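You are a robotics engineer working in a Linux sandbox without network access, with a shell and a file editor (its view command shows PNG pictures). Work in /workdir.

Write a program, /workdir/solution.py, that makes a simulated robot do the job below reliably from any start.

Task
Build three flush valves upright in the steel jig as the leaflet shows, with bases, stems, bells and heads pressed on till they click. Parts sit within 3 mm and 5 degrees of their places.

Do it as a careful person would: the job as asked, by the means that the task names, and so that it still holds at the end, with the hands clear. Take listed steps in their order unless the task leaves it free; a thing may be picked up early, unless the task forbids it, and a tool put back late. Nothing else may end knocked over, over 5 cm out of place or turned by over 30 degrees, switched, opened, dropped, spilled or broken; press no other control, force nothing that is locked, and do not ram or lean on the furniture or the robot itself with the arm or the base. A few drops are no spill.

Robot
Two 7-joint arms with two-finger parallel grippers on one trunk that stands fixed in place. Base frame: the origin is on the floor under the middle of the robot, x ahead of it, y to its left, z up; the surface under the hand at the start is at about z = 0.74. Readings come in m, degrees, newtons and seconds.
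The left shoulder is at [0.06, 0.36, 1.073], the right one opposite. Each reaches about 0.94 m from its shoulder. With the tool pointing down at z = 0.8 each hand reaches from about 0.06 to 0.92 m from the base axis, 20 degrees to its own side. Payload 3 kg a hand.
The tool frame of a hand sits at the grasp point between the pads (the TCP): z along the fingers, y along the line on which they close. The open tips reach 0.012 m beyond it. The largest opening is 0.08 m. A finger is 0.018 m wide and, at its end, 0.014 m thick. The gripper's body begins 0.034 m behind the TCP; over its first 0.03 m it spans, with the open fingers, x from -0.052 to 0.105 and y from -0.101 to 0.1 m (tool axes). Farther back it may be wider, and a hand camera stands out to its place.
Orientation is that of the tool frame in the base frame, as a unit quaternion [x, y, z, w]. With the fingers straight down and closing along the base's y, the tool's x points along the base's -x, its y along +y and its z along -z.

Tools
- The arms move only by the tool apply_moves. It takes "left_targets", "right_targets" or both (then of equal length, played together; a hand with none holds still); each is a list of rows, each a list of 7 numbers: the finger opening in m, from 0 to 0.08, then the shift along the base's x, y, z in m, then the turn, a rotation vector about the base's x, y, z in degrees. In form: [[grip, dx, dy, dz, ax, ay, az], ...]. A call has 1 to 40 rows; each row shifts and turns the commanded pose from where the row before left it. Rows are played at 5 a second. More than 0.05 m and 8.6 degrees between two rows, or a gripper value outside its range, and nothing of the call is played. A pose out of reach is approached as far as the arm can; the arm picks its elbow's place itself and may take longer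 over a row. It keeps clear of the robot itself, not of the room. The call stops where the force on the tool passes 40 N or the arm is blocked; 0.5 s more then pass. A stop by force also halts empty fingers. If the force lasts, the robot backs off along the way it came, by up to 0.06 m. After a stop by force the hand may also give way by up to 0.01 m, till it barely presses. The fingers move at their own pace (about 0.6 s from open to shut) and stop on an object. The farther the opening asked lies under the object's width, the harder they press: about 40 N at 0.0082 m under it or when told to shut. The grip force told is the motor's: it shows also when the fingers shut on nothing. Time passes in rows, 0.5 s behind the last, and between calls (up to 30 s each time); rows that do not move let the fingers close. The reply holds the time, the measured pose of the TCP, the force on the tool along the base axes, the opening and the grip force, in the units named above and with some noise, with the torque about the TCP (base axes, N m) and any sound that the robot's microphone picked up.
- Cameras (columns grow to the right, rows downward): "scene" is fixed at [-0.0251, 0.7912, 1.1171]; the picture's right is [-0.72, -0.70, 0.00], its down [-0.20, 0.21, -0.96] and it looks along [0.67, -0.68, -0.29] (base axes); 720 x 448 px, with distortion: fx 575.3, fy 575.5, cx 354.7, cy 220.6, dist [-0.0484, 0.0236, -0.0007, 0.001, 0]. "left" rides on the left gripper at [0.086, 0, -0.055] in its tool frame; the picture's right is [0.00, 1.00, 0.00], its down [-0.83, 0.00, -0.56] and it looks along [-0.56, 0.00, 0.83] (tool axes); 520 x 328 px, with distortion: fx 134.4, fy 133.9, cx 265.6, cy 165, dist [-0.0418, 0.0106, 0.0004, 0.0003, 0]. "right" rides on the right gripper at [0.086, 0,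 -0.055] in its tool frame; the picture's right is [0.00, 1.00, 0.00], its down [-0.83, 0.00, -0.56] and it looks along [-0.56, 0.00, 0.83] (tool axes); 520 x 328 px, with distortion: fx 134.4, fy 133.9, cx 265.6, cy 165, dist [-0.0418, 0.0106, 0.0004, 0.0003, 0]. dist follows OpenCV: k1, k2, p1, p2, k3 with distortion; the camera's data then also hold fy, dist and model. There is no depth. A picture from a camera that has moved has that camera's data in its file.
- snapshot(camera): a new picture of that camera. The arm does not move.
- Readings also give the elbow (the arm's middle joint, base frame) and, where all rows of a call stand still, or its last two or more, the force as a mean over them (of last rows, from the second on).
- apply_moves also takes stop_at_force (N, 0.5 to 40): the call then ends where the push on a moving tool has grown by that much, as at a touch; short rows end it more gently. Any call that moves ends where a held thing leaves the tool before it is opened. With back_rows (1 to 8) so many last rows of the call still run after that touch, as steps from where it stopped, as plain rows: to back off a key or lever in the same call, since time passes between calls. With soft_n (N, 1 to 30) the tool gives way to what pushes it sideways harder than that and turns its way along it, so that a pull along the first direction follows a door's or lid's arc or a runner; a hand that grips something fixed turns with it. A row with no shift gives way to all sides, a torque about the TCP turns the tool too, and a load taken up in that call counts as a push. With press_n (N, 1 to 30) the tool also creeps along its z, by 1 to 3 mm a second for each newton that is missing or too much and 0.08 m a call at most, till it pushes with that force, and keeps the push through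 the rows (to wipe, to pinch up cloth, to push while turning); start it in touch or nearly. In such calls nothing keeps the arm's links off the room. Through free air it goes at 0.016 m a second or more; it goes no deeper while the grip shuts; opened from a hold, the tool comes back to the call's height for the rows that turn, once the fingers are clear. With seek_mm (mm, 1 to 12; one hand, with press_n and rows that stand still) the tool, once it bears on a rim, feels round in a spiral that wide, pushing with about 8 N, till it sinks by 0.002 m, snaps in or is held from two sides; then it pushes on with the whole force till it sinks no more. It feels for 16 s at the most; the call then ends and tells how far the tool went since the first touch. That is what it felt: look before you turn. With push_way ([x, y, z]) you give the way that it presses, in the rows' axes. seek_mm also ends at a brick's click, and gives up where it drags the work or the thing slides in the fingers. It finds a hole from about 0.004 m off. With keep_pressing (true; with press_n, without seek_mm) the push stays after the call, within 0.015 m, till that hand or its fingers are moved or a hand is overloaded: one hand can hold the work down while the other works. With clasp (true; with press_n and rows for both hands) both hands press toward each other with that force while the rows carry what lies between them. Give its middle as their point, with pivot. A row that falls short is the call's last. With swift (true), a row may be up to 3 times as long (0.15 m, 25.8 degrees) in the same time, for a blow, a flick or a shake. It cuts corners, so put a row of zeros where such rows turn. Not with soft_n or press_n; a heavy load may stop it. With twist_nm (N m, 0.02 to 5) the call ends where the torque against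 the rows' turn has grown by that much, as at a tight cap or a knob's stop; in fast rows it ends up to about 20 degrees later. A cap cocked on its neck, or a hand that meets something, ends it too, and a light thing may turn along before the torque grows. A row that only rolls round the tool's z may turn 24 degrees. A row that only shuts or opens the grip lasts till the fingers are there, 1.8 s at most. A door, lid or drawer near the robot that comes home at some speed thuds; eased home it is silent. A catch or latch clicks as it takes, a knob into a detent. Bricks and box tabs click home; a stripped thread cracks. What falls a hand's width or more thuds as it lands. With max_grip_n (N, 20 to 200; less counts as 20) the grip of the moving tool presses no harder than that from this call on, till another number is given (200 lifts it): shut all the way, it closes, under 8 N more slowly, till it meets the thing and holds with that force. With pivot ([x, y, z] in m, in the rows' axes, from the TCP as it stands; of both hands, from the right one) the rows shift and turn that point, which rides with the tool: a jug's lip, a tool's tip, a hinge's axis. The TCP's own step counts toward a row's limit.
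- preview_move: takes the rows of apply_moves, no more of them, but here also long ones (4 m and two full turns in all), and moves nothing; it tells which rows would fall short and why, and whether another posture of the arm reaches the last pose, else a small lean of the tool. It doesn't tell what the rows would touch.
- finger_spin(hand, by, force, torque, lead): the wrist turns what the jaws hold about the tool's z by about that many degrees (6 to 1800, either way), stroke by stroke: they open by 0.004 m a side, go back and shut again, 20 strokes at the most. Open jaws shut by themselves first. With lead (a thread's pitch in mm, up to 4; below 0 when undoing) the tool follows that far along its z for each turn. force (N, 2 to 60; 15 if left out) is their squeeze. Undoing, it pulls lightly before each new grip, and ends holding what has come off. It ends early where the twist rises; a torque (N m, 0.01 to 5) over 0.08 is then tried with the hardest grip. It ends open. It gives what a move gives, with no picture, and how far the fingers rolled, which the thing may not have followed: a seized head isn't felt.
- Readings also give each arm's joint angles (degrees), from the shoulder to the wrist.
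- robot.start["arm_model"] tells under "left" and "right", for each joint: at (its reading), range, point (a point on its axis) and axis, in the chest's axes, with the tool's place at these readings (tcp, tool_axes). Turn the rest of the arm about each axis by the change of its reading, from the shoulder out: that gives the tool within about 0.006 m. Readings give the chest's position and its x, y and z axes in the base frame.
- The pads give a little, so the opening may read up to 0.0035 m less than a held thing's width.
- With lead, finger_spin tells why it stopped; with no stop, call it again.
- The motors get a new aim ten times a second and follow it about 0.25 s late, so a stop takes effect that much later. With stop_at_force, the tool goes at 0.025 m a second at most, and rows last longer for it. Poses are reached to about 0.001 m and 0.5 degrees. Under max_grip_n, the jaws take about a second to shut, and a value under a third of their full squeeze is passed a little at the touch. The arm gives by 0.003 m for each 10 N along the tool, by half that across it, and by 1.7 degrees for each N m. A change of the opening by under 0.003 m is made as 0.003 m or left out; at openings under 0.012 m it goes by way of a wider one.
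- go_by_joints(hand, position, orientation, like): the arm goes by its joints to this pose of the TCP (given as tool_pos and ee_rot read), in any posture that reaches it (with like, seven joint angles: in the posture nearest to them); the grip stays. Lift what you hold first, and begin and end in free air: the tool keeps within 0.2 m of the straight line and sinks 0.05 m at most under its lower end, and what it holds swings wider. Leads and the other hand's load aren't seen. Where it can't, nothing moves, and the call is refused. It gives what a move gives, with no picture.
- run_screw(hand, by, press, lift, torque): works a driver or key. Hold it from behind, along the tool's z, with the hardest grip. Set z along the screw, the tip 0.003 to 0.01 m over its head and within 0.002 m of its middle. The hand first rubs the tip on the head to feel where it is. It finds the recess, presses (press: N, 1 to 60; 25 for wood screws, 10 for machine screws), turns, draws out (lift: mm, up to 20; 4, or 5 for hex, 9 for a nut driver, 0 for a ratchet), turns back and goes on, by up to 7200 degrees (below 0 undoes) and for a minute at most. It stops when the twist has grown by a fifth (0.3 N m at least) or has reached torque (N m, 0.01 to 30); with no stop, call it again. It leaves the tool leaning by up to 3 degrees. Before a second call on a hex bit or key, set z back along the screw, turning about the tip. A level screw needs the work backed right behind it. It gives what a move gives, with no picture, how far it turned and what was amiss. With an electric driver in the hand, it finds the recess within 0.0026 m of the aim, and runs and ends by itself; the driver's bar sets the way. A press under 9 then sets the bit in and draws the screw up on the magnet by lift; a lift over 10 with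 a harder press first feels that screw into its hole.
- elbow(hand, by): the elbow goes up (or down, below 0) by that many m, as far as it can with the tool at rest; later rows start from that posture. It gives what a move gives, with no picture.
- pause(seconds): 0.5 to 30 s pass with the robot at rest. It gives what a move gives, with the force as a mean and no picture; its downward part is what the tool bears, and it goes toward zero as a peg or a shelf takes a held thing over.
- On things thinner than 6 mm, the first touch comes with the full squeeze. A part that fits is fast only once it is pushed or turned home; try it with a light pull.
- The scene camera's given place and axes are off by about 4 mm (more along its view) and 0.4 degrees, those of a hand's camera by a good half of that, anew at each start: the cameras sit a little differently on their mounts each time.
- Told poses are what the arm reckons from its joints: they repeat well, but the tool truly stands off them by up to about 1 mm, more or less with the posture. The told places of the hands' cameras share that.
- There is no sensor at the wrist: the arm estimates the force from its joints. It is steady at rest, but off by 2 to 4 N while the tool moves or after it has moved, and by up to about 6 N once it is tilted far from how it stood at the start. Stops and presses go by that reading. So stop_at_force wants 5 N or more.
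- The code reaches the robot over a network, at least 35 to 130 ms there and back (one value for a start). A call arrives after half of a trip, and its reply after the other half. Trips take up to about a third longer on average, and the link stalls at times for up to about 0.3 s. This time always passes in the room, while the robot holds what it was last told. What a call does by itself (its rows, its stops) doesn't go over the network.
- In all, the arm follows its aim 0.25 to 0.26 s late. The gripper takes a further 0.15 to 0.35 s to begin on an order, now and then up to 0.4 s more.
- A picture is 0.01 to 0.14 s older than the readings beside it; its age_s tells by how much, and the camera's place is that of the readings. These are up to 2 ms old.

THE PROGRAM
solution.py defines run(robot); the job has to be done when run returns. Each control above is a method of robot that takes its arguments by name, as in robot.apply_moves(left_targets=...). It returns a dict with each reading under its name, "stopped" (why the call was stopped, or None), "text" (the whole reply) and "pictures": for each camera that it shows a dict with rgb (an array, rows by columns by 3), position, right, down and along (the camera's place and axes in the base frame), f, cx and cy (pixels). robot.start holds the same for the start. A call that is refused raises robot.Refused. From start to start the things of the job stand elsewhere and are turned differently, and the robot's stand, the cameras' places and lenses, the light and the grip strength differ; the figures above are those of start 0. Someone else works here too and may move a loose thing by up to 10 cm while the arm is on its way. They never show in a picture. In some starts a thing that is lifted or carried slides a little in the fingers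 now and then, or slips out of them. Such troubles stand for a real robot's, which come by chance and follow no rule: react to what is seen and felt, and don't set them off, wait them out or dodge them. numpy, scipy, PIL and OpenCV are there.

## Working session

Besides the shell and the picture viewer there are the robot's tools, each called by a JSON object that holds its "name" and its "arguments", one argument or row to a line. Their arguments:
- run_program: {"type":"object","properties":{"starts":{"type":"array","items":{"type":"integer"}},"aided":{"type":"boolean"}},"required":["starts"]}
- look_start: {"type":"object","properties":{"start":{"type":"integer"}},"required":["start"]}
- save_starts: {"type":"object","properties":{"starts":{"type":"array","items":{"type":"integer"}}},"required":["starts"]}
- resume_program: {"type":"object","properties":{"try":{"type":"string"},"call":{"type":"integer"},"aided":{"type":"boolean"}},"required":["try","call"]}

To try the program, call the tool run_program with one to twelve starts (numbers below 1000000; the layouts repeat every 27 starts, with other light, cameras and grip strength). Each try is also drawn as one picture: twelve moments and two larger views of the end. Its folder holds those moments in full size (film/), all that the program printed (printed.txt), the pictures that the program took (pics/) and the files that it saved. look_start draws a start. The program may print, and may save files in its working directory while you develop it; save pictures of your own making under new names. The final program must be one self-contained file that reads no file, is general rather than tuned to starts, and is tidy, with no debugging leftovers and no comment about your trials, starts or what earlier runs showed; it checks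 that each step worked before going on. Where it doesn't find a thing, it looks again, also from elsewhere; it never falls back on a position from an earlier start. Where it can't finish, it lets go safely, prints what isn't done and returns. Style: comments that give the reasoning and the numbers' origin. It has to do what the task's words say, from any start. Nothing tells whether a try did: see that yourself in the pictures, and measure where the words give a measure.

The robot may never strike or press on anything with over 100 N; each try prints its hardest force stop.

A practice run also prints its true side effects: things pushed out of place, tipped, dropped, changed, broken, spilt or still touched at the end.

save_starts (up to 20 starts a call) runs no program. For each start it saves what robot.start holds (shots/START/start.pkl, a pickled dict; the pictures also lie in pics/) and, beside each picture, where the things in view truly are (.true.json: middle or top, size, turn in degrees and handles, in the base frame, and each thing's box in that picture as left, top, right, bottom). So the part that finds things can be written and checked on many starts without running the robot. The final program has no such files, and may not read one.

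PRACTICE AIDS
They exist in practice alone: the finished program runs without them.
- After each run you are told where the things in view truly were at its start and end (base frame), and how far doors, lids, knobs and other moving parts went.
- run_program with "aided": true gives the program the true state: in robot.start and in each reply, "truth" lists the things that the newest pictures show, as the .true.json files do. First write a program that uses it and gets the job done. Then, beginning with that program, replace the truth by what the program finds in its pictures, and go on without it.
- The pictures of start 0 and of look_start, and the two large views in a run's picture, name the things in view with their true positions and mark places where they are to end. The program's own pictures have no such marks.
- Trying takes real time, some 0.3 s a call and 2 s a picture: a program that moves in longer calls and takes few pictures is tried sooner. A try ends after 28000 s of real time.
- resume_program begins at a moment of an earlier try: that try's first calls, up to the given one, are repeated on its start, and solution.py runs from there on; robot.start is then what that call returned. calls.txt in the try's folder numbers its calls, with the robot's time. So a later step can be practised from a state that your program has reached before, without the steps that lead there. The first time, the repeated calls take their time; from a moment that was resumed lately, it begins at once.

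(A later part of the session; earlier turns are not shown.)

```bash
cd /workdir && cat src/p_job.py
```

```text
# ---------------------------------------------------------------- the job

RETRIES = np.array([0 * X, 0 * X, X, -X, Y, -Y]) * 2.5 * MM     # sideways offsets for a part that won't go in


class Job:
    """Takes the parts to their seats, checks each step, and recovers from what goes wrong."""

    def __init__(self, robot):
        self.bench = Bench(robot)
        self.world, self.arm = self.bench.world, self.bench.arms[0]
        self.heading = None                     # the hold that the hand is on its way to
        self.remarks = []

    # ------------------------------------------------------------ taking

    def approach(self, hold):
        """Bring the open hand to where its straight way to a hold begins."""
        self.arm, self.heading = hold.arm, hold
        self.bench.use(hold.arm)
        hold.arm.fingers(hold.opening)
        hold.arm.travel(self.world, hold.empty.q, hold.empty.poses[-1])

    def home_in(self, part, hold):
        """Come near a part, looking at it on the way. Returns the tool pose that suits where it really lies."""
        arm, kind, known = self.arm, part.shape, self.world.without(part).things
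        planned, views, stops, motion = Thing(kind, part.pose), [], hold.empty.poses[::-1], np.eye(4)
        for T in stops + [shifted(hold.pose, 0.04 * unit(pos(stops[-1]) - pos(hold.pose)))]:
            if views:
                arm.line(motion @ T, 0.012)
            views.append(arm.look())
            seen = level(refind(planned, views, known, at_rest(planned)))
            latest, count = support(seen, visible_edges(seen, views[-1:], known))
            note("seen", self, seen, views, planned.pose, latest, count)
            if seen.seen > 25:
                part.pose = pose(pos(seen.pose), frame(axis(seen.pose), axis(planned.pose, 0))) if kind.round else seen.pose
            motion = part.pose @ inv(planned.pose)
            astray = norm(pos(motion @ hold.pose) - pos(hold.pose)) > 0.007 or norm(rotvec(rot(motion))) > np.radians(12)
            if count > 25 and (latest < 0.25 or seen.support < (0.45 if astray else 0.3) or not colour_suits(seen, views[-1:])):
                self.refute(part, "is not where it was")
            if astray:
                self.heading = None
                raise Hindrance(f"the {kind.name} lies otherwise than planned for")
        return motion @ hold.pose

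    def close_on(self, part, hold, T):
        """Feel the way to the tool pose T and grip. Tells whether the part is between the fingers."""
        arm = self.arm
        if part.shape is BASE and angle(axis(T), -axis(part.pose)) < 5:
            # The ring is only 8 mm high. The tips feel for the flange below it, and stay just clear: they lengthen as they shut.
            arm.feel(shifted(T, -0.003 * axis(T)), 7)
            arm.fingers(hold.width + 0.005)
            arm.feel(shifted(T, 0.005 * axis(T)), 6, 0.002)
            T = shifted(T, np.clip(dot(pos(arm.pose) - pos(T), axis(T)) - 1.2 * MM, -1.5 * MM, 3 * MM) * axis(T))
        touched = arm.feel(T, 7)
        if norm(pos(arm.pose) - pos(T)) > 0.004:
            touched = arm.feel(T, 10)
        if norm(pos(arm.pose) - pos(T)) > 0.004:
            raise Trouble(f"the fingers met something on the way to the {part.shape.name}")
        if not touched:
            arm.settle(T)
        for _ in range(3):
            arm.fingers(hold.width - SEATS[part.shape].squeeze)
            arm.rows(np.zeros((2, 6)))
            note("grip", arm, part, T)
            excess = arm.gap - hold.width + MM                  # the pads give by about 1 mm
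            if -0.004 < excess < 0.003 and arm.squeeze > 2:
                return True
            arm.fingers(hold.opening)
            if excess < 0:
                break
            arm.rows([np.r_[1.5 * MM * (axis(part.pose) if part.shape is BASE else Z), 0, 0, 0]])      # a tip has caught a flange or a holder
        return False

    def refute(self, part, reason):
        self.bench.remove(part)
        self.bench.refuted.append(part)
        raise Trouble(f"the {part.shape.name} {reason}")

    def take(self, part, hold):
        """Grip a part and lift it into free air."""
        self.approach(hold)
        if not self.close_on(part, hold, self.home_in(part, hold)):
            self.refute(part, "did not come between the fingers")
        arm, shift, self.heading = self.arm, pos(self.arm.pose) - pos(hold.pose), None
        self.bench.remove(part)
        arm.held = SimpleNamespace(shape=part.shape, pose=inv(arm.pose) @ part.pose, width=arm.gap, opening=hold.opening)
        turned = rot(arm.pose)
        for T in hold.lifting.poses:
            arm.line(pose(pos(T) + shift, turned), 0.012)

    def measure(self):
        """See how the part sits in the fingers, also with the other arm if that is watching. Returns the pictures."""
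        arm = self.arm
        views = [arm.look()] + [other.look() for other in self.bench.arms if other is not arm and not other.parked]
        part = refind(arm.part, views, self.world.things + [arm.hand], in_hand(arm.part, arm.pose))
        note("held", arm, part, views)
        arm.held.pose = inv(arm.pose) @ part.pose
        return views

    # ------------------------------------------------------------ putting

    def bring(self, place, watched=False):
        """Carry the part to above its place; if it has slid in the fingers, by a way that suits that."""
        arm, goal, arrived = self.arm, place.part.pose, False
        for _ in range(6):
            self.measure()
            if apart(arm.held.shape, arm.held.pose, place.grip) > 0.008:
                self.bench.use(arm)
                place, arrived = self.bench.planner().place_held(arm, [goal]), False
                if place is None:
                    break
            if arrived:
                arm.line(shifted(self.aim(goal), self.height_over(goal) * Z), 0.01)
                return
            self.heading, arrived = place, True
            arm.travel(self.world, place.lowering.q, place.lowering.poses[-1])
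            if watched:
                self.bench.post(arm, goal)
        raise Hindrance(f"the {arm.held.shape.name} has slid too far in the fingers")

    def aim(self, goal):
        """The tool pose that brings the held part to the goal; a round part keeps its spin."""
        held = self.arm.held
        if held.shape.round:
            goal = pose(pos(goal), frame(axis(goal), axis(self.arm.part.pose, 0)))
        return goal @ inv(held.pose)

    def height_over(self, goal):
        return pos(self.arm.part.pose)[2] - pos(goal)[2]

    def sight(self, socket):
        """The held part's seat as the pictures show it beside the part, so that the arm's and the cameras' errors cancel."""
        views = self.measure()
        arm, part = self.arm, self.arm.part
        seat, under = self.bench.seat(part.shape, socket), self.bench.under(part.shape, socket)
        seen, lean = Thing(under.shape, under.pose), 0.5 if under.shape is STEM else 0.01       # a stem stands loose in its base
        for view in views[1:]:
            view.mount = view.mount.loosened()
        fit([part, seen], views, self.world.without(under).things + [part, seen, arm.hand], (4, 3, 2, 2),
            [in_hand(part, arm.pose), doubt_of((1.2, 1.2, 0.1), (lean, lean, 0.01))], [view.mount for view in views[1:]])
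        mouth = pos(seat) + SEATS[part.shape].entry * Z
        shift = carry(seen.pose @ inv(under.pose), mouth[None])[0] - mouth
        note("sight", arm, seen, part, views, shift)
        arm.held.pose = inv(arm.pose) @ part.pose
        return shifted(seat, shift * (seen.support > 0.25))

    def descend(self, goal, enough):
        """Down by feel till the part is within `enough` of the goal's height, or blocked. Tells which."""
        arm = self.arm
        for _ in range(6):
            before = self.height_over(goal)
            arm.feel(shifted(arm.pose, -(before + 0.006) * Z), 8, 0.005 if before > 0.04 else 0.002)
            note("touch", arm, goal)
            if self.height_over(goal) < enough:
                return True
            if self.height_over(goal) > before - MM:
                break
        return False

    def press(self, seat, clicks):
        """Push harder and harder till it clicks. The fits take up to 25 N, the reading is off by up to 6 N,
        and the arm gives by up to 0.8 mm a newton."""
        arm, rest = self.arm, self.arm.force[2]
        for newtons in (27, 33, 36):
            if arm.clicks > clicks:
                break
            arm.line(shifted(arm.pose, -(self.height_over(seat) + 0.028) * Z), 0.0012,
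                     stop_at_force=float(np.clip(newtons - arm.force[2], 10, 39)), may_stop=True)
            note("press", arm, seat)
            for _ in range(4):
                if (push := arm.force[2] - rest) > 4:
                    arm.rows([[0, 0, push * 0.4 * MM, 0, 0, 0]])
        if arm.clicks > clicks and self.height_over(seat) > 0.004:      # the robot has backed off, and lifted the valve
            self.descend(seat, 0.004)

    def insert(self, socket):
        """Lower the held part into its seat, and press it till it clicks if it is one that does."""
        arm, kind = self.arm, self.arm.held.shape
        spec, seat, clicks = SEATS[kind], self.bench.seat(kind, socket), arm.clicks
        height = spec.entry + 0.005
        arm.line(shifted(self.aim(seat), height * Z), 0.01)
        for attempt, offset in enumerate(RETRIES):
            if attempt == 1 and kind is not STEM:
                self.bench.post(arm, seat)
            seat = self.sight(socket)
            above = shifted(self.aim(seat), offset + height * Z)
            if angle(axis(above), axis(arm.pose)) > 0.4 or angle(axis(above, 0), axis(arm.pose, 0)) > 0.4 or norm(pos(above) - pos(arm.pose)) > 0.002:
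                arm.feel(above, 15)
            arm.settle(above, pos(arm.held.pose))
            note("above", arm, seat)
            if self.descend(seat, spec.drop + spec.fit + 0.002):
                if not spec.fit:
                    return
                self.press(seat, clicks)
            if arm.clicks > clicks:
                return
            height = self.height_over(seat) + 0.008
            arm.line(shifted(arm.pose, 0.008 * Z), 0.003)
        if kind is HEAD:
            arm.held.pose = arm.held.pose @ TURNED_OVER         # it must be upside down
        raise Trouble(f"the {kind.name} does not go home")

    def withdraw(self, *things, over=TABLE):
        """Back the hand out into free air, past these things too."""
        arm = self.arm
        load = moved(arm.held.pose, arm.held.shape.skin) if arm.held else None
        leads = [[0.02 * Z], [0.03 * unit(Z - axis(arm.pose))]] if arm.held else empty_leads(arm.pose)
        way = way_out(arm, self.world.including(*things), arm.pose, arm.q, arm.gap, leads, load, True, over)
        if way is None:
            arm.feel(shifted(arm.pose, 0.06 * unit(Z - axis(arm.pose) * (not arm.held))), 15)
        for T in way.poses if way else ():
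            arm.line(T, 0.012)

    def let_go(self, opening):
        """Open the fingers and back out."""
        parts, self.arm.held, self.heading = [self.arm.part] if self.arm.held else [], None, None
        self.arm.fingers(opening)
        with contextlib.suppress(Hindrance):
            self.bench.use(self.arm)
        self.withdraw(*parts)

    def set_down(self, place):
        """Put the held part on the bench, and see where it comes to rest."""
        arm, goal = self.arm, place.part.pose
        self.bring(place)
        arm.line(shifted(self.aim(goal), 0.012 * Z), 0.01)
        self.descend(goal, 0.004)
        part = Thing(arm.held.shape, shifted(arm.part.pose, -self.height_over(goal) * Z))
        held, release = arm.held, arm.pose
        self.let_go(held.opening)
        for _ in range(5):
            views = [arm.look()]
            seen = level(refind(level(part), views, self.world.things, at_rest(part)))
            note("placed", arm, seen, views, part.pose)
            if self.clings(held, views, seen.support):          # hung just over the bench, it is drawn off by its own weight
                arm.feel(shifted(release, 0.004 * Z))
                arm.call(arm.robot.pause, seconds=30)
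                self.withdraw(part)
            elif seen.support > 0.35 and colour_suits(seen, views):
                return self.bench.add(seen)
            else:
                break
        raise Trouble(f"the {part.shape.name} is not where it was put")

    def clings(self, held, views, rival):
        """Whether a part that was let go shows on one of the open fingers, and more clearly than where it was put."""
        arm = self.arm
        parts = [Thing(held.shape, shifted(arm.pose @ held.pose, side * (arm.gap - held.width) / 2 * axis(arm.pose, 1))) for side in (-1, 1)]
        return any(refind(part, views, self.world.things, in_hand(part, arm.pose)).support > max(0.4, rival + 0.15) for part in parts)

    def fix(self, place, socket):
        """Seat the held part and let go. A click shows that it is home; a ring is looked at."""
        kind, opening = self.arm.held.shape, self.arm.held.opening
        self.bring(place, kind is STEM)         # a stem's pin has the least play, and is far from the fingers
        clicks = self.arm.clicks
        try:
            self.insert(socket)
        except Trouble:
            if not SEATS[kind].fit or self.arm.clicks == clicks:        # what has clicked must never be lifted again
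                raise
        if SEATS[kind].fit:
            self.bench.install(kind, socket)
        self.let_go(opening)
        if not SEATS[kind].fit:
            self.bench.inspect(kind, socket)
        if (kind, socket) not in self.bench.built:
            raise (Trouble if kind in self.bench.lacking() else Hindrance)(f"the {kind.name} has missed its seat")

    def turn_head(self, head, degrees):
        """Turn a head that is already on, by its sleeve."""
        world = self.bench.planner().world.without(head)
        options = sorted((hold for arm in self.bench.arms for hold in holds(arm, world, HEAD, head.pose)), key=lambda hold: hold.cost)
        hold = next((hold for hold in options if hold.empty), None)
        if hold:
            self.approach(hold)
            for T in hold.empty.poses[-2::-1]:
                hold.arm.line(T, 0.012)
            if self.close_on(head, hold, hold.pose):
                hold.arm.line(about(pos(head.pose), pose(0 * Z, turn(Z, degrees))) @ hold.arm.pose)
            self.let_go(hold.opening)

    def true_up(self, socket):
        """Look at a finished valve. Its head shows whether it stands right; a loop that points astray is turned."""
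        head, seat = self.bench.built[HEAD, socket], self.bench.seat(HEAD, socket)
        for last in (False, False, True):
            views = self.bench.look_around(pos(seat) + 0.02 * axis(seat, 0), -0.03, 1.1)
            seen = refind(Thing(HEAD, seat), views, self.world.without(head).things, doubt_of((2, 2, 1), (1, 1, 10), lever=pos(seat) - head.middle))
            astray = np.degrees(rotvec(rot(seen.pose) @ rot(seat).T)[2])
            note("head", seen, views, seat)
            if seen.support < 0.3 or abs(astray) < 2.5 or last:
                break
            head.pose = seen.pose
            self.turn_head(head, -astray)
        if seen.support < 0.3 or abs(astray) > 5 or norm(pos(seen.pose) - pos(seat)) > 0.004:
            self.remarks.append(f"Valve {SOCKETS.index(socket) + 1} from the left does not look right.")

    # ------------------------------------------------------------ the order of work

    def advance(self, kind, socket):
        """Make one move towards seating a part of this kind. False if there is none to make."""
        bench, seat = self.bench, self.bench.seat(kind, socket)
        for part in bench.lying_at(seat):
            if part.shape is kind and not SEATS[kind].fit:      # a ring may have fallen home by itself
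                bench.remove(part)
                bench.inspect(kind, socket)
        if (kind, socket) in bench.built:
            return True
        parts = bench.lying_at(seat) or [part for part in bench.loose if part.shape is kind]
        if parts and parts[0].shape is not kind:
            move, arrives = bench.planner().aside(parts[0]), False
        else:
            move, arrives = bench.planner().towards(parts, shifted(seat, SEATS[kind].drop * Z))
        note("plan", move, arrives)
        if move:
            self.take(move.part, move.pick)
            if arrives:
                self.fix(move.place, socket)
            else:
                self.set_down(move.place)
        return bool(move)

    def recover(self, look):
        """Free the hand, and look at the place again if something may have moved."""
        arm, point = self.arm, pos(self.arm.pose)
        if self.heading:
            self.world.shunned.append(self.heading.pose)
        self.heading = None
        with contextlib.suppress(Hindrance):
            self.bench.use(arm)
        if arm.held:
            self.withdraw()
            self.bench.use(arm)
            self.measure()
            planner = self.bench.planner()
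            place = planner.place_held(arm, free_places(arm.held.shape, planner.world, planner.spots, arm))
            if place is None:
                raise Trouble(f"there is no place to put the {arm.held.shape.name} down")
            self.set_down(place)
        elif arm.grip < arm.gap + 0.004:
            arm.fingers(arm.gap + 0.012)
        self.withdraw(over=0.98 if look else TABLE)
        if look:
            self.bench.search(point)

    def attempt(self, step):
        """Do a step, and clear up after it if it fails. Returns what the step does, or None."""
        try:
            return step()
        except Trouble as trouble:
            print(f"Not this time: {trouble}.")
            note("trouble", self, trouble)
            look = not isinstance(trouble, Hindrance)
        for _ in range(3):
            try:
                return self.recover(look)
            except Trouble as trouble:
                print(f"While clearing up: {trouble}.")
                note("trouble", self, trouble)
                look = True
        raise Trouble("the hand can't be freed")

    def build(self):
        """The leaflet's steps in their order: three washers, three bases, three seals, three stems, three bells, three heads."""
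        bench = self.bench
        for kind in KINDS:
            effort = dict.fromkeys(bench.open_sockets(kind), 0)         # moves spent on each socket; one is the rule
            while sockets := [socket for socket in bench.open_sockets(kind) if effort[socket] < 12]:
                if bench.lacking().keys() - bench.lost:
                    self.attempt(functools.partial(bench.search, pos(bench.jig.pose)))
                socket = min(sockets, key=lambda socket: effort[socket] // 6)
                stuck = self.attempt(functools.partial(self.advance, kind, socket)) is False
                effort[socket] += 6 if stuck else 1
                if stuck:
                    self.world.shunned.clear()
                    for part in [part for part in bench.loose if part.shape is kind]:
                        self.attempt(functools.partial(bench.review, part.middle))
        for socket in SOCKETS:
            if (HEAD, socket) in bench.built:
                self.attempt(functools.partial(self.true_up, socket))

    def finish(self):
        """Leave the hands empty and clear, and say what is not done."""
        with contextlib.suppress(Trouble):
            if self.arm.held:
                self.arm.feel(shifted(self.arm.pose, (TABLE - pos(self.arm.pose)[2]) * Z), 6)
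                self.let_go(self.arm.held.opening)
        for arm in self.bench.arms:
            with contextlib.suppress(Trouble):
                self.bench.use(arm)
        for number, socket in enumerate(SOCKETS, 1):
            if undone := [kind.name for kind in KINDS if (kind, socket) not in self.bench.built]:
                self.remarks.append(f"Valve {number} from the left lacks its {', '.join(undone)}.")
        print("\n".join(self.remarks) or "All three valves are built.")


def run(robot):
    job = Job(robot)
    try:
        job.bench.survey()
        note("survey", job.bench)
        job.build()
    except Trouble as trouble:
        print(f"Giving up: {trouble}.")
    job.finish()
```

```bash
cd /workdir && cat src/n_scene.py src/m_arm.py
```

```text
# ---------------------------------------------------------------- knowing the bench

# For each kind, in mm: the height of its foot above the bench when home; how far above that it is let go, since the
# fingers reach no deeper; where on the way down it first meets its seat; where its push fit begins; and the squeeze.
Seat = namedtuple("Seat", "height drop entry fit squeeze")
SEATS = {kind: Seat(*np.array(numbers) * MM) for kind, numbers in {
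    WASHER: (58, 7, 7, 0, 3), BASE: (15.5, 0, 50, 5, 20), SEAL: (70, 35, 35, 0, 3),
    STEM: (69, 0, 6, 6, 20), BELL: (91, 0, 218, 12, 20), HEAD: (279.5, 0, 29, 19, 20)}.items()}
UNDER = {SEAL: BASE, STEM: BASE, BELL: STEM, HEAD: STEM}        # what a part goes into or onto, if not the jig

# Survey poses: x and y from the jig, yaw of the hand. Differing yaws let the fit tell a camera's own error from the scene.
SURVEY = {"right": [(-0.2, -0.35, 0), (0, -0.55, 0), (0.15, -0.52, 90), (0.22, -0.33, 90), (0.22, -0.33, 170), (-0.05, -0.3, 60),
                    (0.02, -0.32, 0), (0.2, -0.42, 0), (0.15, -0.25, -60), (-0.1, -0.15, -90), (0.02, -0.1, 0)],
          "left": [(-0.08, 0.34, 0), (0.1, 0.34, 0), (0.05, 0.25, -90), (0.05, 0.2, 30), (-0.05, 0.05, 0)]}
FURNITURE = {"right": [(RIGHT_MAT, (-0.018, -0.32)), (LEAFLET, (0.165, 0)), (TRAY, (0.222, -0.66))], "left": [(LEFT_MAT, (-0.021, 0.32))]}
SEARCH = [(x, y, 0) for x in (-0.05, 0.25) for y in (0, -0.3, 0.3, -0.6, 0.6)]      # from the jig; they cover the bench


class Bench:
    """Where everything is, and the looking that keeps this true."""

    def __init__(self, robot):
        self.robot, self.world = robot, World()
        self.arms = self.world.arms = [Arm(robot, "left"), Arm(robot, "right")]
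        self.jig, self.loose, self.built, self.refuted, self.lost = None, [], {}, [], set()

    # ------------------------------------------------------------ bookkeeping

    def add(self, part):
        self.loose.append(part)
        self.world.things.append(part)

    def remove(self, part):
        self.loose.remove(part)
        self.world.things.remove(part)

    def install(self, kind, socket):
        self.built[kind, socket] = Thing(kind, self.seat(kind, socket))
        self.world.things.append(self.built[kind, socket])

    def lacking(self):
        """How many parts of each kind are unaccounted for, the large kinds first."""
        known = [thing.shape for thing in self.world.things + [arm.held for arm in self.arms if arm.held]]
        return {kind: 3 - known.count(kind) for kind in (BELL, STEM, BASE, SEAL, WASHER, HEAD) if known.count(kind) < 3}

    def doubts(self, part):
        """How often such a part was thought to lie just there, and could not be had."""
        return sum(part.shape is ghost.shape and apart(part.shape, part.pose, ghost.pose) < 0.008 for ghost in self.refuted)

    def seat(self, kind, socket):
        """Where a part belongs, with a head's loop pointing right along the jig."""
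        return self.jig.pose @ pose([0, socket * MM, SEATS[kind].height], turn(Z, -90))

    def under(self, kind, socket):
        return self.built.get((UNDER.get(kind), socket), self.jig)

    def lying_at(self, seat):
        """The loose part that lies on this socket, as a list of one or none."""
        return [part for part in self.loose if norm((part.middle - pos(seat))[:2]) < 0.05][:1]

    def open_sockets(self, kind):
        """The sockets that are ready for a part of this kind, those farthest from its mat first."""
        earlier = KINDS[:KINDS.index(kind)]
        order = SOCKETS if kind in (STEM, BELL, HEAD) else SOCKETS[::-1]
        return [s for s in order if (kind, s) not in self.built and all((other, s) in self.built for other in earlier)]

    def spots(self, centre, half, step=0.007, margin=0):
        """Grid points on the bench, which reaches from 0.24 m before the jig to the wall, and 0.8 m to its sides."""
        spots = grid(centre, half, step)
        x, y, _ = (spots - pos(self.jig.pose)).T
        return spots[(x > margin - 0.24) & (x < 0.46 - margin) & (np.abs(y) < 0.8 - margin)]

    def planner(self):
        return Planner(self.world, self.loose, self.spots(pos(self.jig.pose), (0.45, 0.8), 0.03, 0.055))

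    # ------------------------------------------------------------ placing the cameras

    def use(self, arm):
        """Park the other arm. If this one is in its way, this one makes room first."""
        for other in self.arms:
            if other is not arm and not other.parked:
                try:
                    other.go_home(self.world)
                except Hindrance:
                    if not arm.in_free_air(self.world):
                        raise
                    arm.go_home(self.world)
                    other.go_home(self.world)

    def looks(self, arm, places, height):
        """Pictures from above these points, each with the hand at a yaw; from higher up or nearer where that must be."""
        self.use(arm)
        for point, yaw in places:
            reach = (point - arm.points[0]) * [1, 1, 0]
            point = (arm.points[0] + reach * min(1, 0.76 / norm(reach))) * [1, 1, 0]
            if arm.reach(self.world, pose(point + np.outer(np.arange(height, 1.2, 0.03), Z), turn(Z, yaw) @ DOWN)):
                yield arm.look()

    def look_around(self, point, distance, height, count=2, yaws=(-60, 50, 0, 110, -120, 170)):
        """Pictures of a point from several sides, by the arm that is at work if it is about as near as the other."""
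        arm = min(self.arms, key=lambda arm: norm(arm.points[0] - point) + 0.12 * arm.parked)
        views = list(itertools.islice(self.looks(arm, [(point - distance * turn(Z, yaw) @ X, yaw) for yaw in yaws], height), count))
        if len(views) < 2:
            raise Hindrance("the hand finds no place to look from")
        return views

    def post(self, holder, seat):
        """Send the idle arm to watch a part go to its seat. The holder's own camera lies in the plane of its pads,
        so a slide in that plane shows best along the line on which they close."""
        arm, part = next(arm for arm in self.arms if arm is not holder), holder.part
        yaw, dip, distance, roll = np.reshape(np.meshgrid(np.arange(0, 360, 15), (10, 25, 40), (0.2, 0.25, 0.3), (-90, 90)), (4, -1))
        sights = turn(Z, yaw) @ turn(Y, 90 + dip) @ turn(Z, roll)
        eyes = pos(part.pose) + 0.03 * Z - distance[:, None] * axis(sights)
        poses = pose(eyes, sights @ turn(X, -14)) @ inv(CAMERA)             # tipped, to have the part clear of the fingers
        points = carry(part.pose, part.shape.dots[::19])
        hidden = np.any([thing.hides(np.tile(points, (len(eyes), 1)), np.repeat(eyes, len(points), 0))
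                         for thing in self.world.things + [holder.hand]], 0).reshape(len(eyes), -1).mean(1)
        cost = 2 * hidden - np.abs(axis(sights) @ axis(holder.pose, 1)) + 3 * distance + 0.1 * best_postures(arm, self.world, poses)[1]
        holder.body = np.vstack([holder.body - [0, 0, down, 0] for down in np.linspace(0, part.pose[2, 3] - seat[2, 3], 6)])
        arm.reach(self.world, poses[np.argsort(cost)])
        note("post", arm, holder)

    # ------------------------------------------------------------ finding

    def find_jig(self):
        views = [arm.first_view for arm in self.arms] + [View(self.robot.start["pictures"]["scene"], Mount(3, 0.4))]
        for arm in self.arms:
            arm.line(shifted(arm.pose, (1.12 - pos(arm.pose)[2]) * Z))
        for enough, x, y in ((0.42, 0.55, -0.05), (0.38, 0.7, -0.15), (0.34, 0.7, 0.15), (0.3, 0.45, 0.1)):
            jig = find_furniture(JIG, (0.64, -0.04), 0.2, [0], views)
            if jig.support > enough:
                return jig
            views += self.look_around(np.array([x, y, TABLE]), 0.05, 1.06)
        raise Trouble("the jig is nowhere to be seen")

    def survey(self):
        """Find the jig, the furniture and all parts, and learn how the hands' cameras sit."""
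        world, views = self.world, {}
        world.floor = 1.01                      # nothing is known yet: stay above the leaflet and a standing stem
        self.jig = self.find_jig()
        middle = pos(self.jig.pose)
        world.things.append(self.jig)
        world.wall = middle[0] + 0.46
        for arm in self.arms:
            views[arm] = list(self.looks(arm, [(middle + [x, y, 0], yaw) for x, y, yaw in SURVEY[arm.side]], 1.05))
            arm.mount.align(views[arm], arm.pads)
            fit([self.jig], views[arm], (), (6, 4, 3), STANDING, [arm.mount])
            for shape, at in FURNITURE[arm.side]:
                world.things.append(find_furniture(shape, middle[:2] + at, 0.05, [-4, 0, 4], nearest(views[arm], middle + [*at, 0], 5), world.things))
            spots = self.spots(middle + [0.1, 0.35 * arm.sign, 0], 0.45)
            for kind in (BASE, SEAL, WASHER) if arm.side == "left" else (BELL, STEM, HEAD):
                for part in find_parts(kind, 3, spots, views[arm], world.things):
                    self.add(part)
            self.follow_up(next(t for t in world.things if t.shape is FURNITURE[arm.side][0][0]), views[arm])
            arm.mount.clarity = np.median([0.6] + [part.support for part in self.loose[-9:]])
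        world.things.append(Thing(CLOTH, next(t.pose for t in world.things if t.shape is TRAY)))
        world.floor = TABLE
        for arm in self.arms[::-1]:
            views[arm] += self.looks(arm, [(middle + 0.02 * arm.sign * Y, yaw * arm.sign) for yaw in (-90, 10, 60)], 0.91)
        fit([self.jig] + self.loose, sum(views.values(), []), world.things, (4, 3, 2, 2),
            [STANDING] + [at_rest(part) for part in self.loose], [arm.mount for arm in self.arms], 2)

    def perches(self, kind, socket):
        """Rough poses of a part that was let go over a socket."""
        tilts = np.array([np.eye(3)] + [turn(way, 12) for way in (X, -X, Y, -Y)])
        spins = turn(Z, np.arange(0, 1 if kind.round else 360, 15))
        heights = np.outer(np.arange(0, SEATS[kind].drop + SEATS[kind].fit + 0.004, 0.004), Z)
        return self.seat(kind, socket) @ pose(heights[:, None, None], tilts[:, None] @ spins).reshape(-1, 4, 4)

    def inspect(self, kind, socket):
        """Look closely at a ring that was let go over its seat, and count it as in, or as loose."""
        seat, under = self.seat(kind, socket), self.under(kind, socket)
        views = self.look_around(pos(seat), -0.03, 0.88)
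        for part in find_perched(kind, self.perches(kind, socket), views, self.world.things):
            seen = Thing(under.shape, under.pose)
            fit([level(part), seen], views, self.world.without(under).things + [part, seen], (3, 2, 2), [at_rest(part), doubt_of([1] * 3, [0.1] * 3)])
            off = pos(part.pose) - carry(seen.pose @ inv(under.pose), pos(seat)[None])[0]
            note("inspect", part, views, off)
            # A washer has 2.3 mm of play in its recess, and one that has missed it rides on the rim, where the fingers
            # can get it; so each vain grip speaks for its being home. A seal can miss only by staying on the cage.
            play = 0.0025 + 0.0015 * self.doubts(part)
            if part.support > 0.3 and off[2] < 0.008 and (kind is SEAL or norm(off[:2]) < play):
                return self.install(kind, socket)
            if part.support > 0.3:
                return self.add(part)
        return None

    def follow_up(self, mat, views):
        """Fit a mat anew, knowing what stands on it. If it has been pushed, look for it farther off."""
        known, yaw = self.world.without(mat).things, np.degrees(rotvec(rot(mat.pose))[2])
        for half, turns in ((0.016, np.arange(-2, 3, 2)), (0.11, np.arange(-20, 21, 5))):
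            probe = find_furniture(mat.shape, pos(mat.pose), half, yaw + turns, nearest(views, mat.middle, 5) or views, known)
            note("furniture", mat, probe)
            if probe.seen > 300 and probe.support > 0.42:
                mat.pose = probe.pose
            if probe.seen < 300 or probe.support > 0.42:
                break

    def review(self, point, least=0.65):
        """Look around a point: check what should be there, and find the parts that are lacking."""
        stems_in = all((STEM, socket) in self.built for socket in SOCKETS)      # a loose one might stand in the way
        try:
            views = self.look_around(point, 0.08, 0.98 if stems_in else 1.05, 6, (170, 100, 45, 0, -45, -100))
        except Hindrance:
            return
        for thing in [thing for thing in self.world.things if norm((thing.middle - point)[:2]) < 0.22]:
            if thing.shape in (LEFT_MAT, RIGHT_MAT):
                self.follow_up(thing, views)
            elif thing in self.loose:
                probe = Thing(thing.shape, thing.pose)
                fit([probe], views, self.world.without(thing).things, (4, 3, 2))
                note("check", thing, probe, views)
                if probe.seen > 50 and (probe.support < 0.33 or apart(thing.shape, probe.pose, thing.pose) > 0.005 or not colour_suits(probe, views)):
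                    self.remove(thing)
        for kind, count in self.lacking().items():
            found = find_parts(kind, count, self.spots(point, 0.25), views, self.world.things)
            for socket in self.open_sockets(kind):
                if norm((pos(self.seat(kind, socket)) - point)[:2]) < 0.25:
                    found += find_perched(kind, self.perches(kind, socket), views, self.world.things)
            for part in sorted(found, key=lambda part: -part.support)[:count]:
                note("found", part, views)
                if part.support > least * views[0].mount.clarity + 0.05 * self.doubts(part):
                    self.add(part)

    def search(self, point):
        """Review the bench, outward from a point, till nothing is lacking; the second round is less choosy."""
        self.review(point)
        places = sorted(pos(self.jig.pose) + SEARCH, key=lambda place: norm((place - point)[:2]))
        for least, place in itertools.product((0.65, 0.47), places):
            if not self.lacking().keys() - self.lost:
                return
            self.review(place, least)
        self.lost |= self.lacking().keys()
# ---------------------------------------------------------------- moving an arm

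class Trouble(Exception):
    """A step went wrong; the hand is to be freed and the place looked at again."""


class Hindrance(Trouble):
    """A step can't go as planned, but nothing was touched."""


class Arm(Chain):
    """One arm: its readings, its camera and its moves."""

    def __init__(self, robot, side):
        super().__init__(robot.start["arm_model"][side], np.array(robot.start["chest position"]))
        self.robot, self.side, self.sign = robot, side, 1 if side == "left" else -1
        self.mount = Mount(1.5, 0.2)
        self.grip, self.held = OPEN, None       # the opening asked for; the held part's shape and pose in the tool's frame
        self.clicks, self.trail, self.rng = 0, [], np.random.default_rng(0)
        self.read(robot.start)
        self.first_view = View(robot.start["pictures"][side], self.mount, self.gap)
        self.pads = carry(inv(self.first_view.told) @ self.pose, PADS)
        self.park = pose([0.3, 0.62 * self.sign, 1.16], DOWN)
        q, reached = self.postures(self.park[None], 12)
        self.home = min(q[reached], key=self.strain)

    def read(self, reply):
        def reading(name):
            return np.array(reply[f"{self.side}_{name}"])
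        self.pose = pose(reading("tool_pos"), Rotation.from_quat(reading("ee_rot")).as_matrix())
        self.q, self.force = np.radians(reading("joint angles")), reading("wrist_force")
        self.gap, self.squeeze = float(reading("finger_gap")), float(reading("finger_force"))
        self.body = np.vstack([self.links(self.q[None])[0], moved(self.pose, self.load())])
        return reply

    @property
    def parked(self):
        return norm(pos(self.pose) - pos(self.park)) < 0.02

    @property
    def part(self):
        """The held part, where it is now."""
        return Thing(self.held.shape, self.pose @ self.held.pose)

    @property
    def hand(self):
        return Thing(hand_shape(self.gap), self.pose)

    def bounds(self):
        middle = self.body[:, :3].mean(0)
        return middle, (norm(self.body[:, :3] - middle) + self.body[:, 3]).max()

    def distance(self, points, reach):
        return (cdist(points, self.body[:, :3]) - self.body[:, 3]).min(1)

    def load(self):
        """Balls of the hand and of what it holds, in the tool's frame."""
        hand = hand_balls(self.gap)
        return np.vstack([hand, moved(self.held.pose, self.held.shape.skin)]) if self.held else hand

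    def call(self, control, may_stop=False, **arguments):
        """Use a control, and check by its reply that the move went through and the part is still held."""
        try:
            reply = self.read(control(**arguments))
        except self.robot.Refused as refusal:
            raise Hindrance(f"a move was refused ({refusal})") from None
        self.clicks += bool(re.search(r"heard:.*(snap|click)", reply["text"]))
        stopped = reply["stopped"] or ""
        if self.held and (self.squeeze < 1.5 or self.gap < self.held.width - 0.006 or "left the tool" in stopped):
            name, self.held = self.held.shape.name, None
            raise Trouble(f"the {name} slipped out of the fingers")
        if stopped and not may_stop and "left the tool" not in stopped:
            raise Trouble(f"a move was stopped ({stopped})")
        return reply

    def rows(self, rows, **options):
        rows = [[float(self.grip), *map(float, row)] for row in rows]
        return self.call(self.robot.apply_moves, **{f"{self.side}_targets": rows}, **options)

    def line(self, T, step=0.02, **options):
        """Straight to a pose, `step` metres a row."""
        shift, turning = pos(T) - pos(self.pose), np.degrees(rotvec(rot(T) @ rot(self.pose).T))
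        count = int(np.clip(np.ceil(max(norm(shift) / step, norm(turning) / 5)), 1, 40))
        return self.rows([np.r_[shift, turning] / count] * count, **options)

    def feel(self, T, newtons=9, step=0.005):
        """Slowly to a pose. Tells whether something stopped the hand on the way."""
        return bool(self.line(T, step, stop_at_force=newtons, may_stop=True)["stopped"])

    def settle(self, T, point=np.zeros(3)):
        """Correct the last millimetre, till a point of the tool's frame is where the pose T has it."""
        for _ in range(3):
            error = carry(T, point[None])[0] - carry(self.pose, point[None])[0]
            if norm(error) < 0.4 * MM:
                break
            self.rows([np.r_[error, 0, 0, 0]])

    def fingers(self, opening):
        self.grip = float(np.clip(opening, 0, OPEN))
        self.rows(np.zeros((2, 6)))

    def hop(self, goal, T=None, splits=3):
        """One move by joints. It is halved where it would stray or sink more than the robot allows, or is refused;
        a short piece that is still refused goes by rows."""
        line = self.forward(np.linspace(self.q, goal, 21))[0]
        p, T = pos(line), line[-1] if T is None else T
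        if not splits or (norm(p - np.linspace(p[0], p[-1], 21)).max() < 0.13 and p[:, 2].min() > p[[0, -1], 2].min() - 0.03):
            with contextlib.suppress(Hindrance):
                return self.call(self.robot.go_by_joints, hand=self.side, position=pos(T).tolist(),
                                 orientation=Rotation.from_matrix(rot(T)).as_quat().tolist(), like=np.degrees(goal).tolist())
        if not splits:
            return self.line(T)
        self.hop((self.q + goal) / 2, None, splits - 1)
        return self.hop(goal, T, splits - 1)

    def travel(self, world, goal, T):
        """Through free air to the tool pose T in the posture `goal`."""
        stops = route(self, world, self.q, goal, self.load(), 5)
        if stops is None:
            raise Hindrance("there is no free way for the arm")
        self.trail += [self.q, *stops[:-1]]
        for q in stops[:-1]:
            self.hop(q)
        self.hop(goal, T)
        if norm(pos(self.pose) - pos(T)) > 0.006:
            raise Hindrance("the arm fell short")

    def go_home(self, world):
        self.travel(world, self.home, self.park)

    def in_free_air(self, world):
        return world.clearance(moved(self.pose, self.load()), self) > 0.01

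    def reach(self, world, poses):
        """Go to the first of these tool poses that lies in free air and within reach. Tells whether there was one."""
        for T in poses[world.clearance(moved(poses, self.load()), self) > FREE_AIR][:30]:
            q, reached = self.postures(T[None], 10)
            q = q[reached][world.clearance(self.links(q[reached]), self) > FREE_AIR]
            if len(q):
                with contextlib.suppress(Hindrance):
                    self.travel(world, min(q, key=lambda q: self.strain(q) + 0.4 * np.abs(q - self.q).max()), T)
                    return True
        return False

    def look(self):
        """A picture, once the hand has come to rest."""
        self.call(self.robot.pause, seconds=0.5)
        return View(self.robot.snapshot(camera=self.side)["pictures"][self.side], self.mount, self.gap)
```

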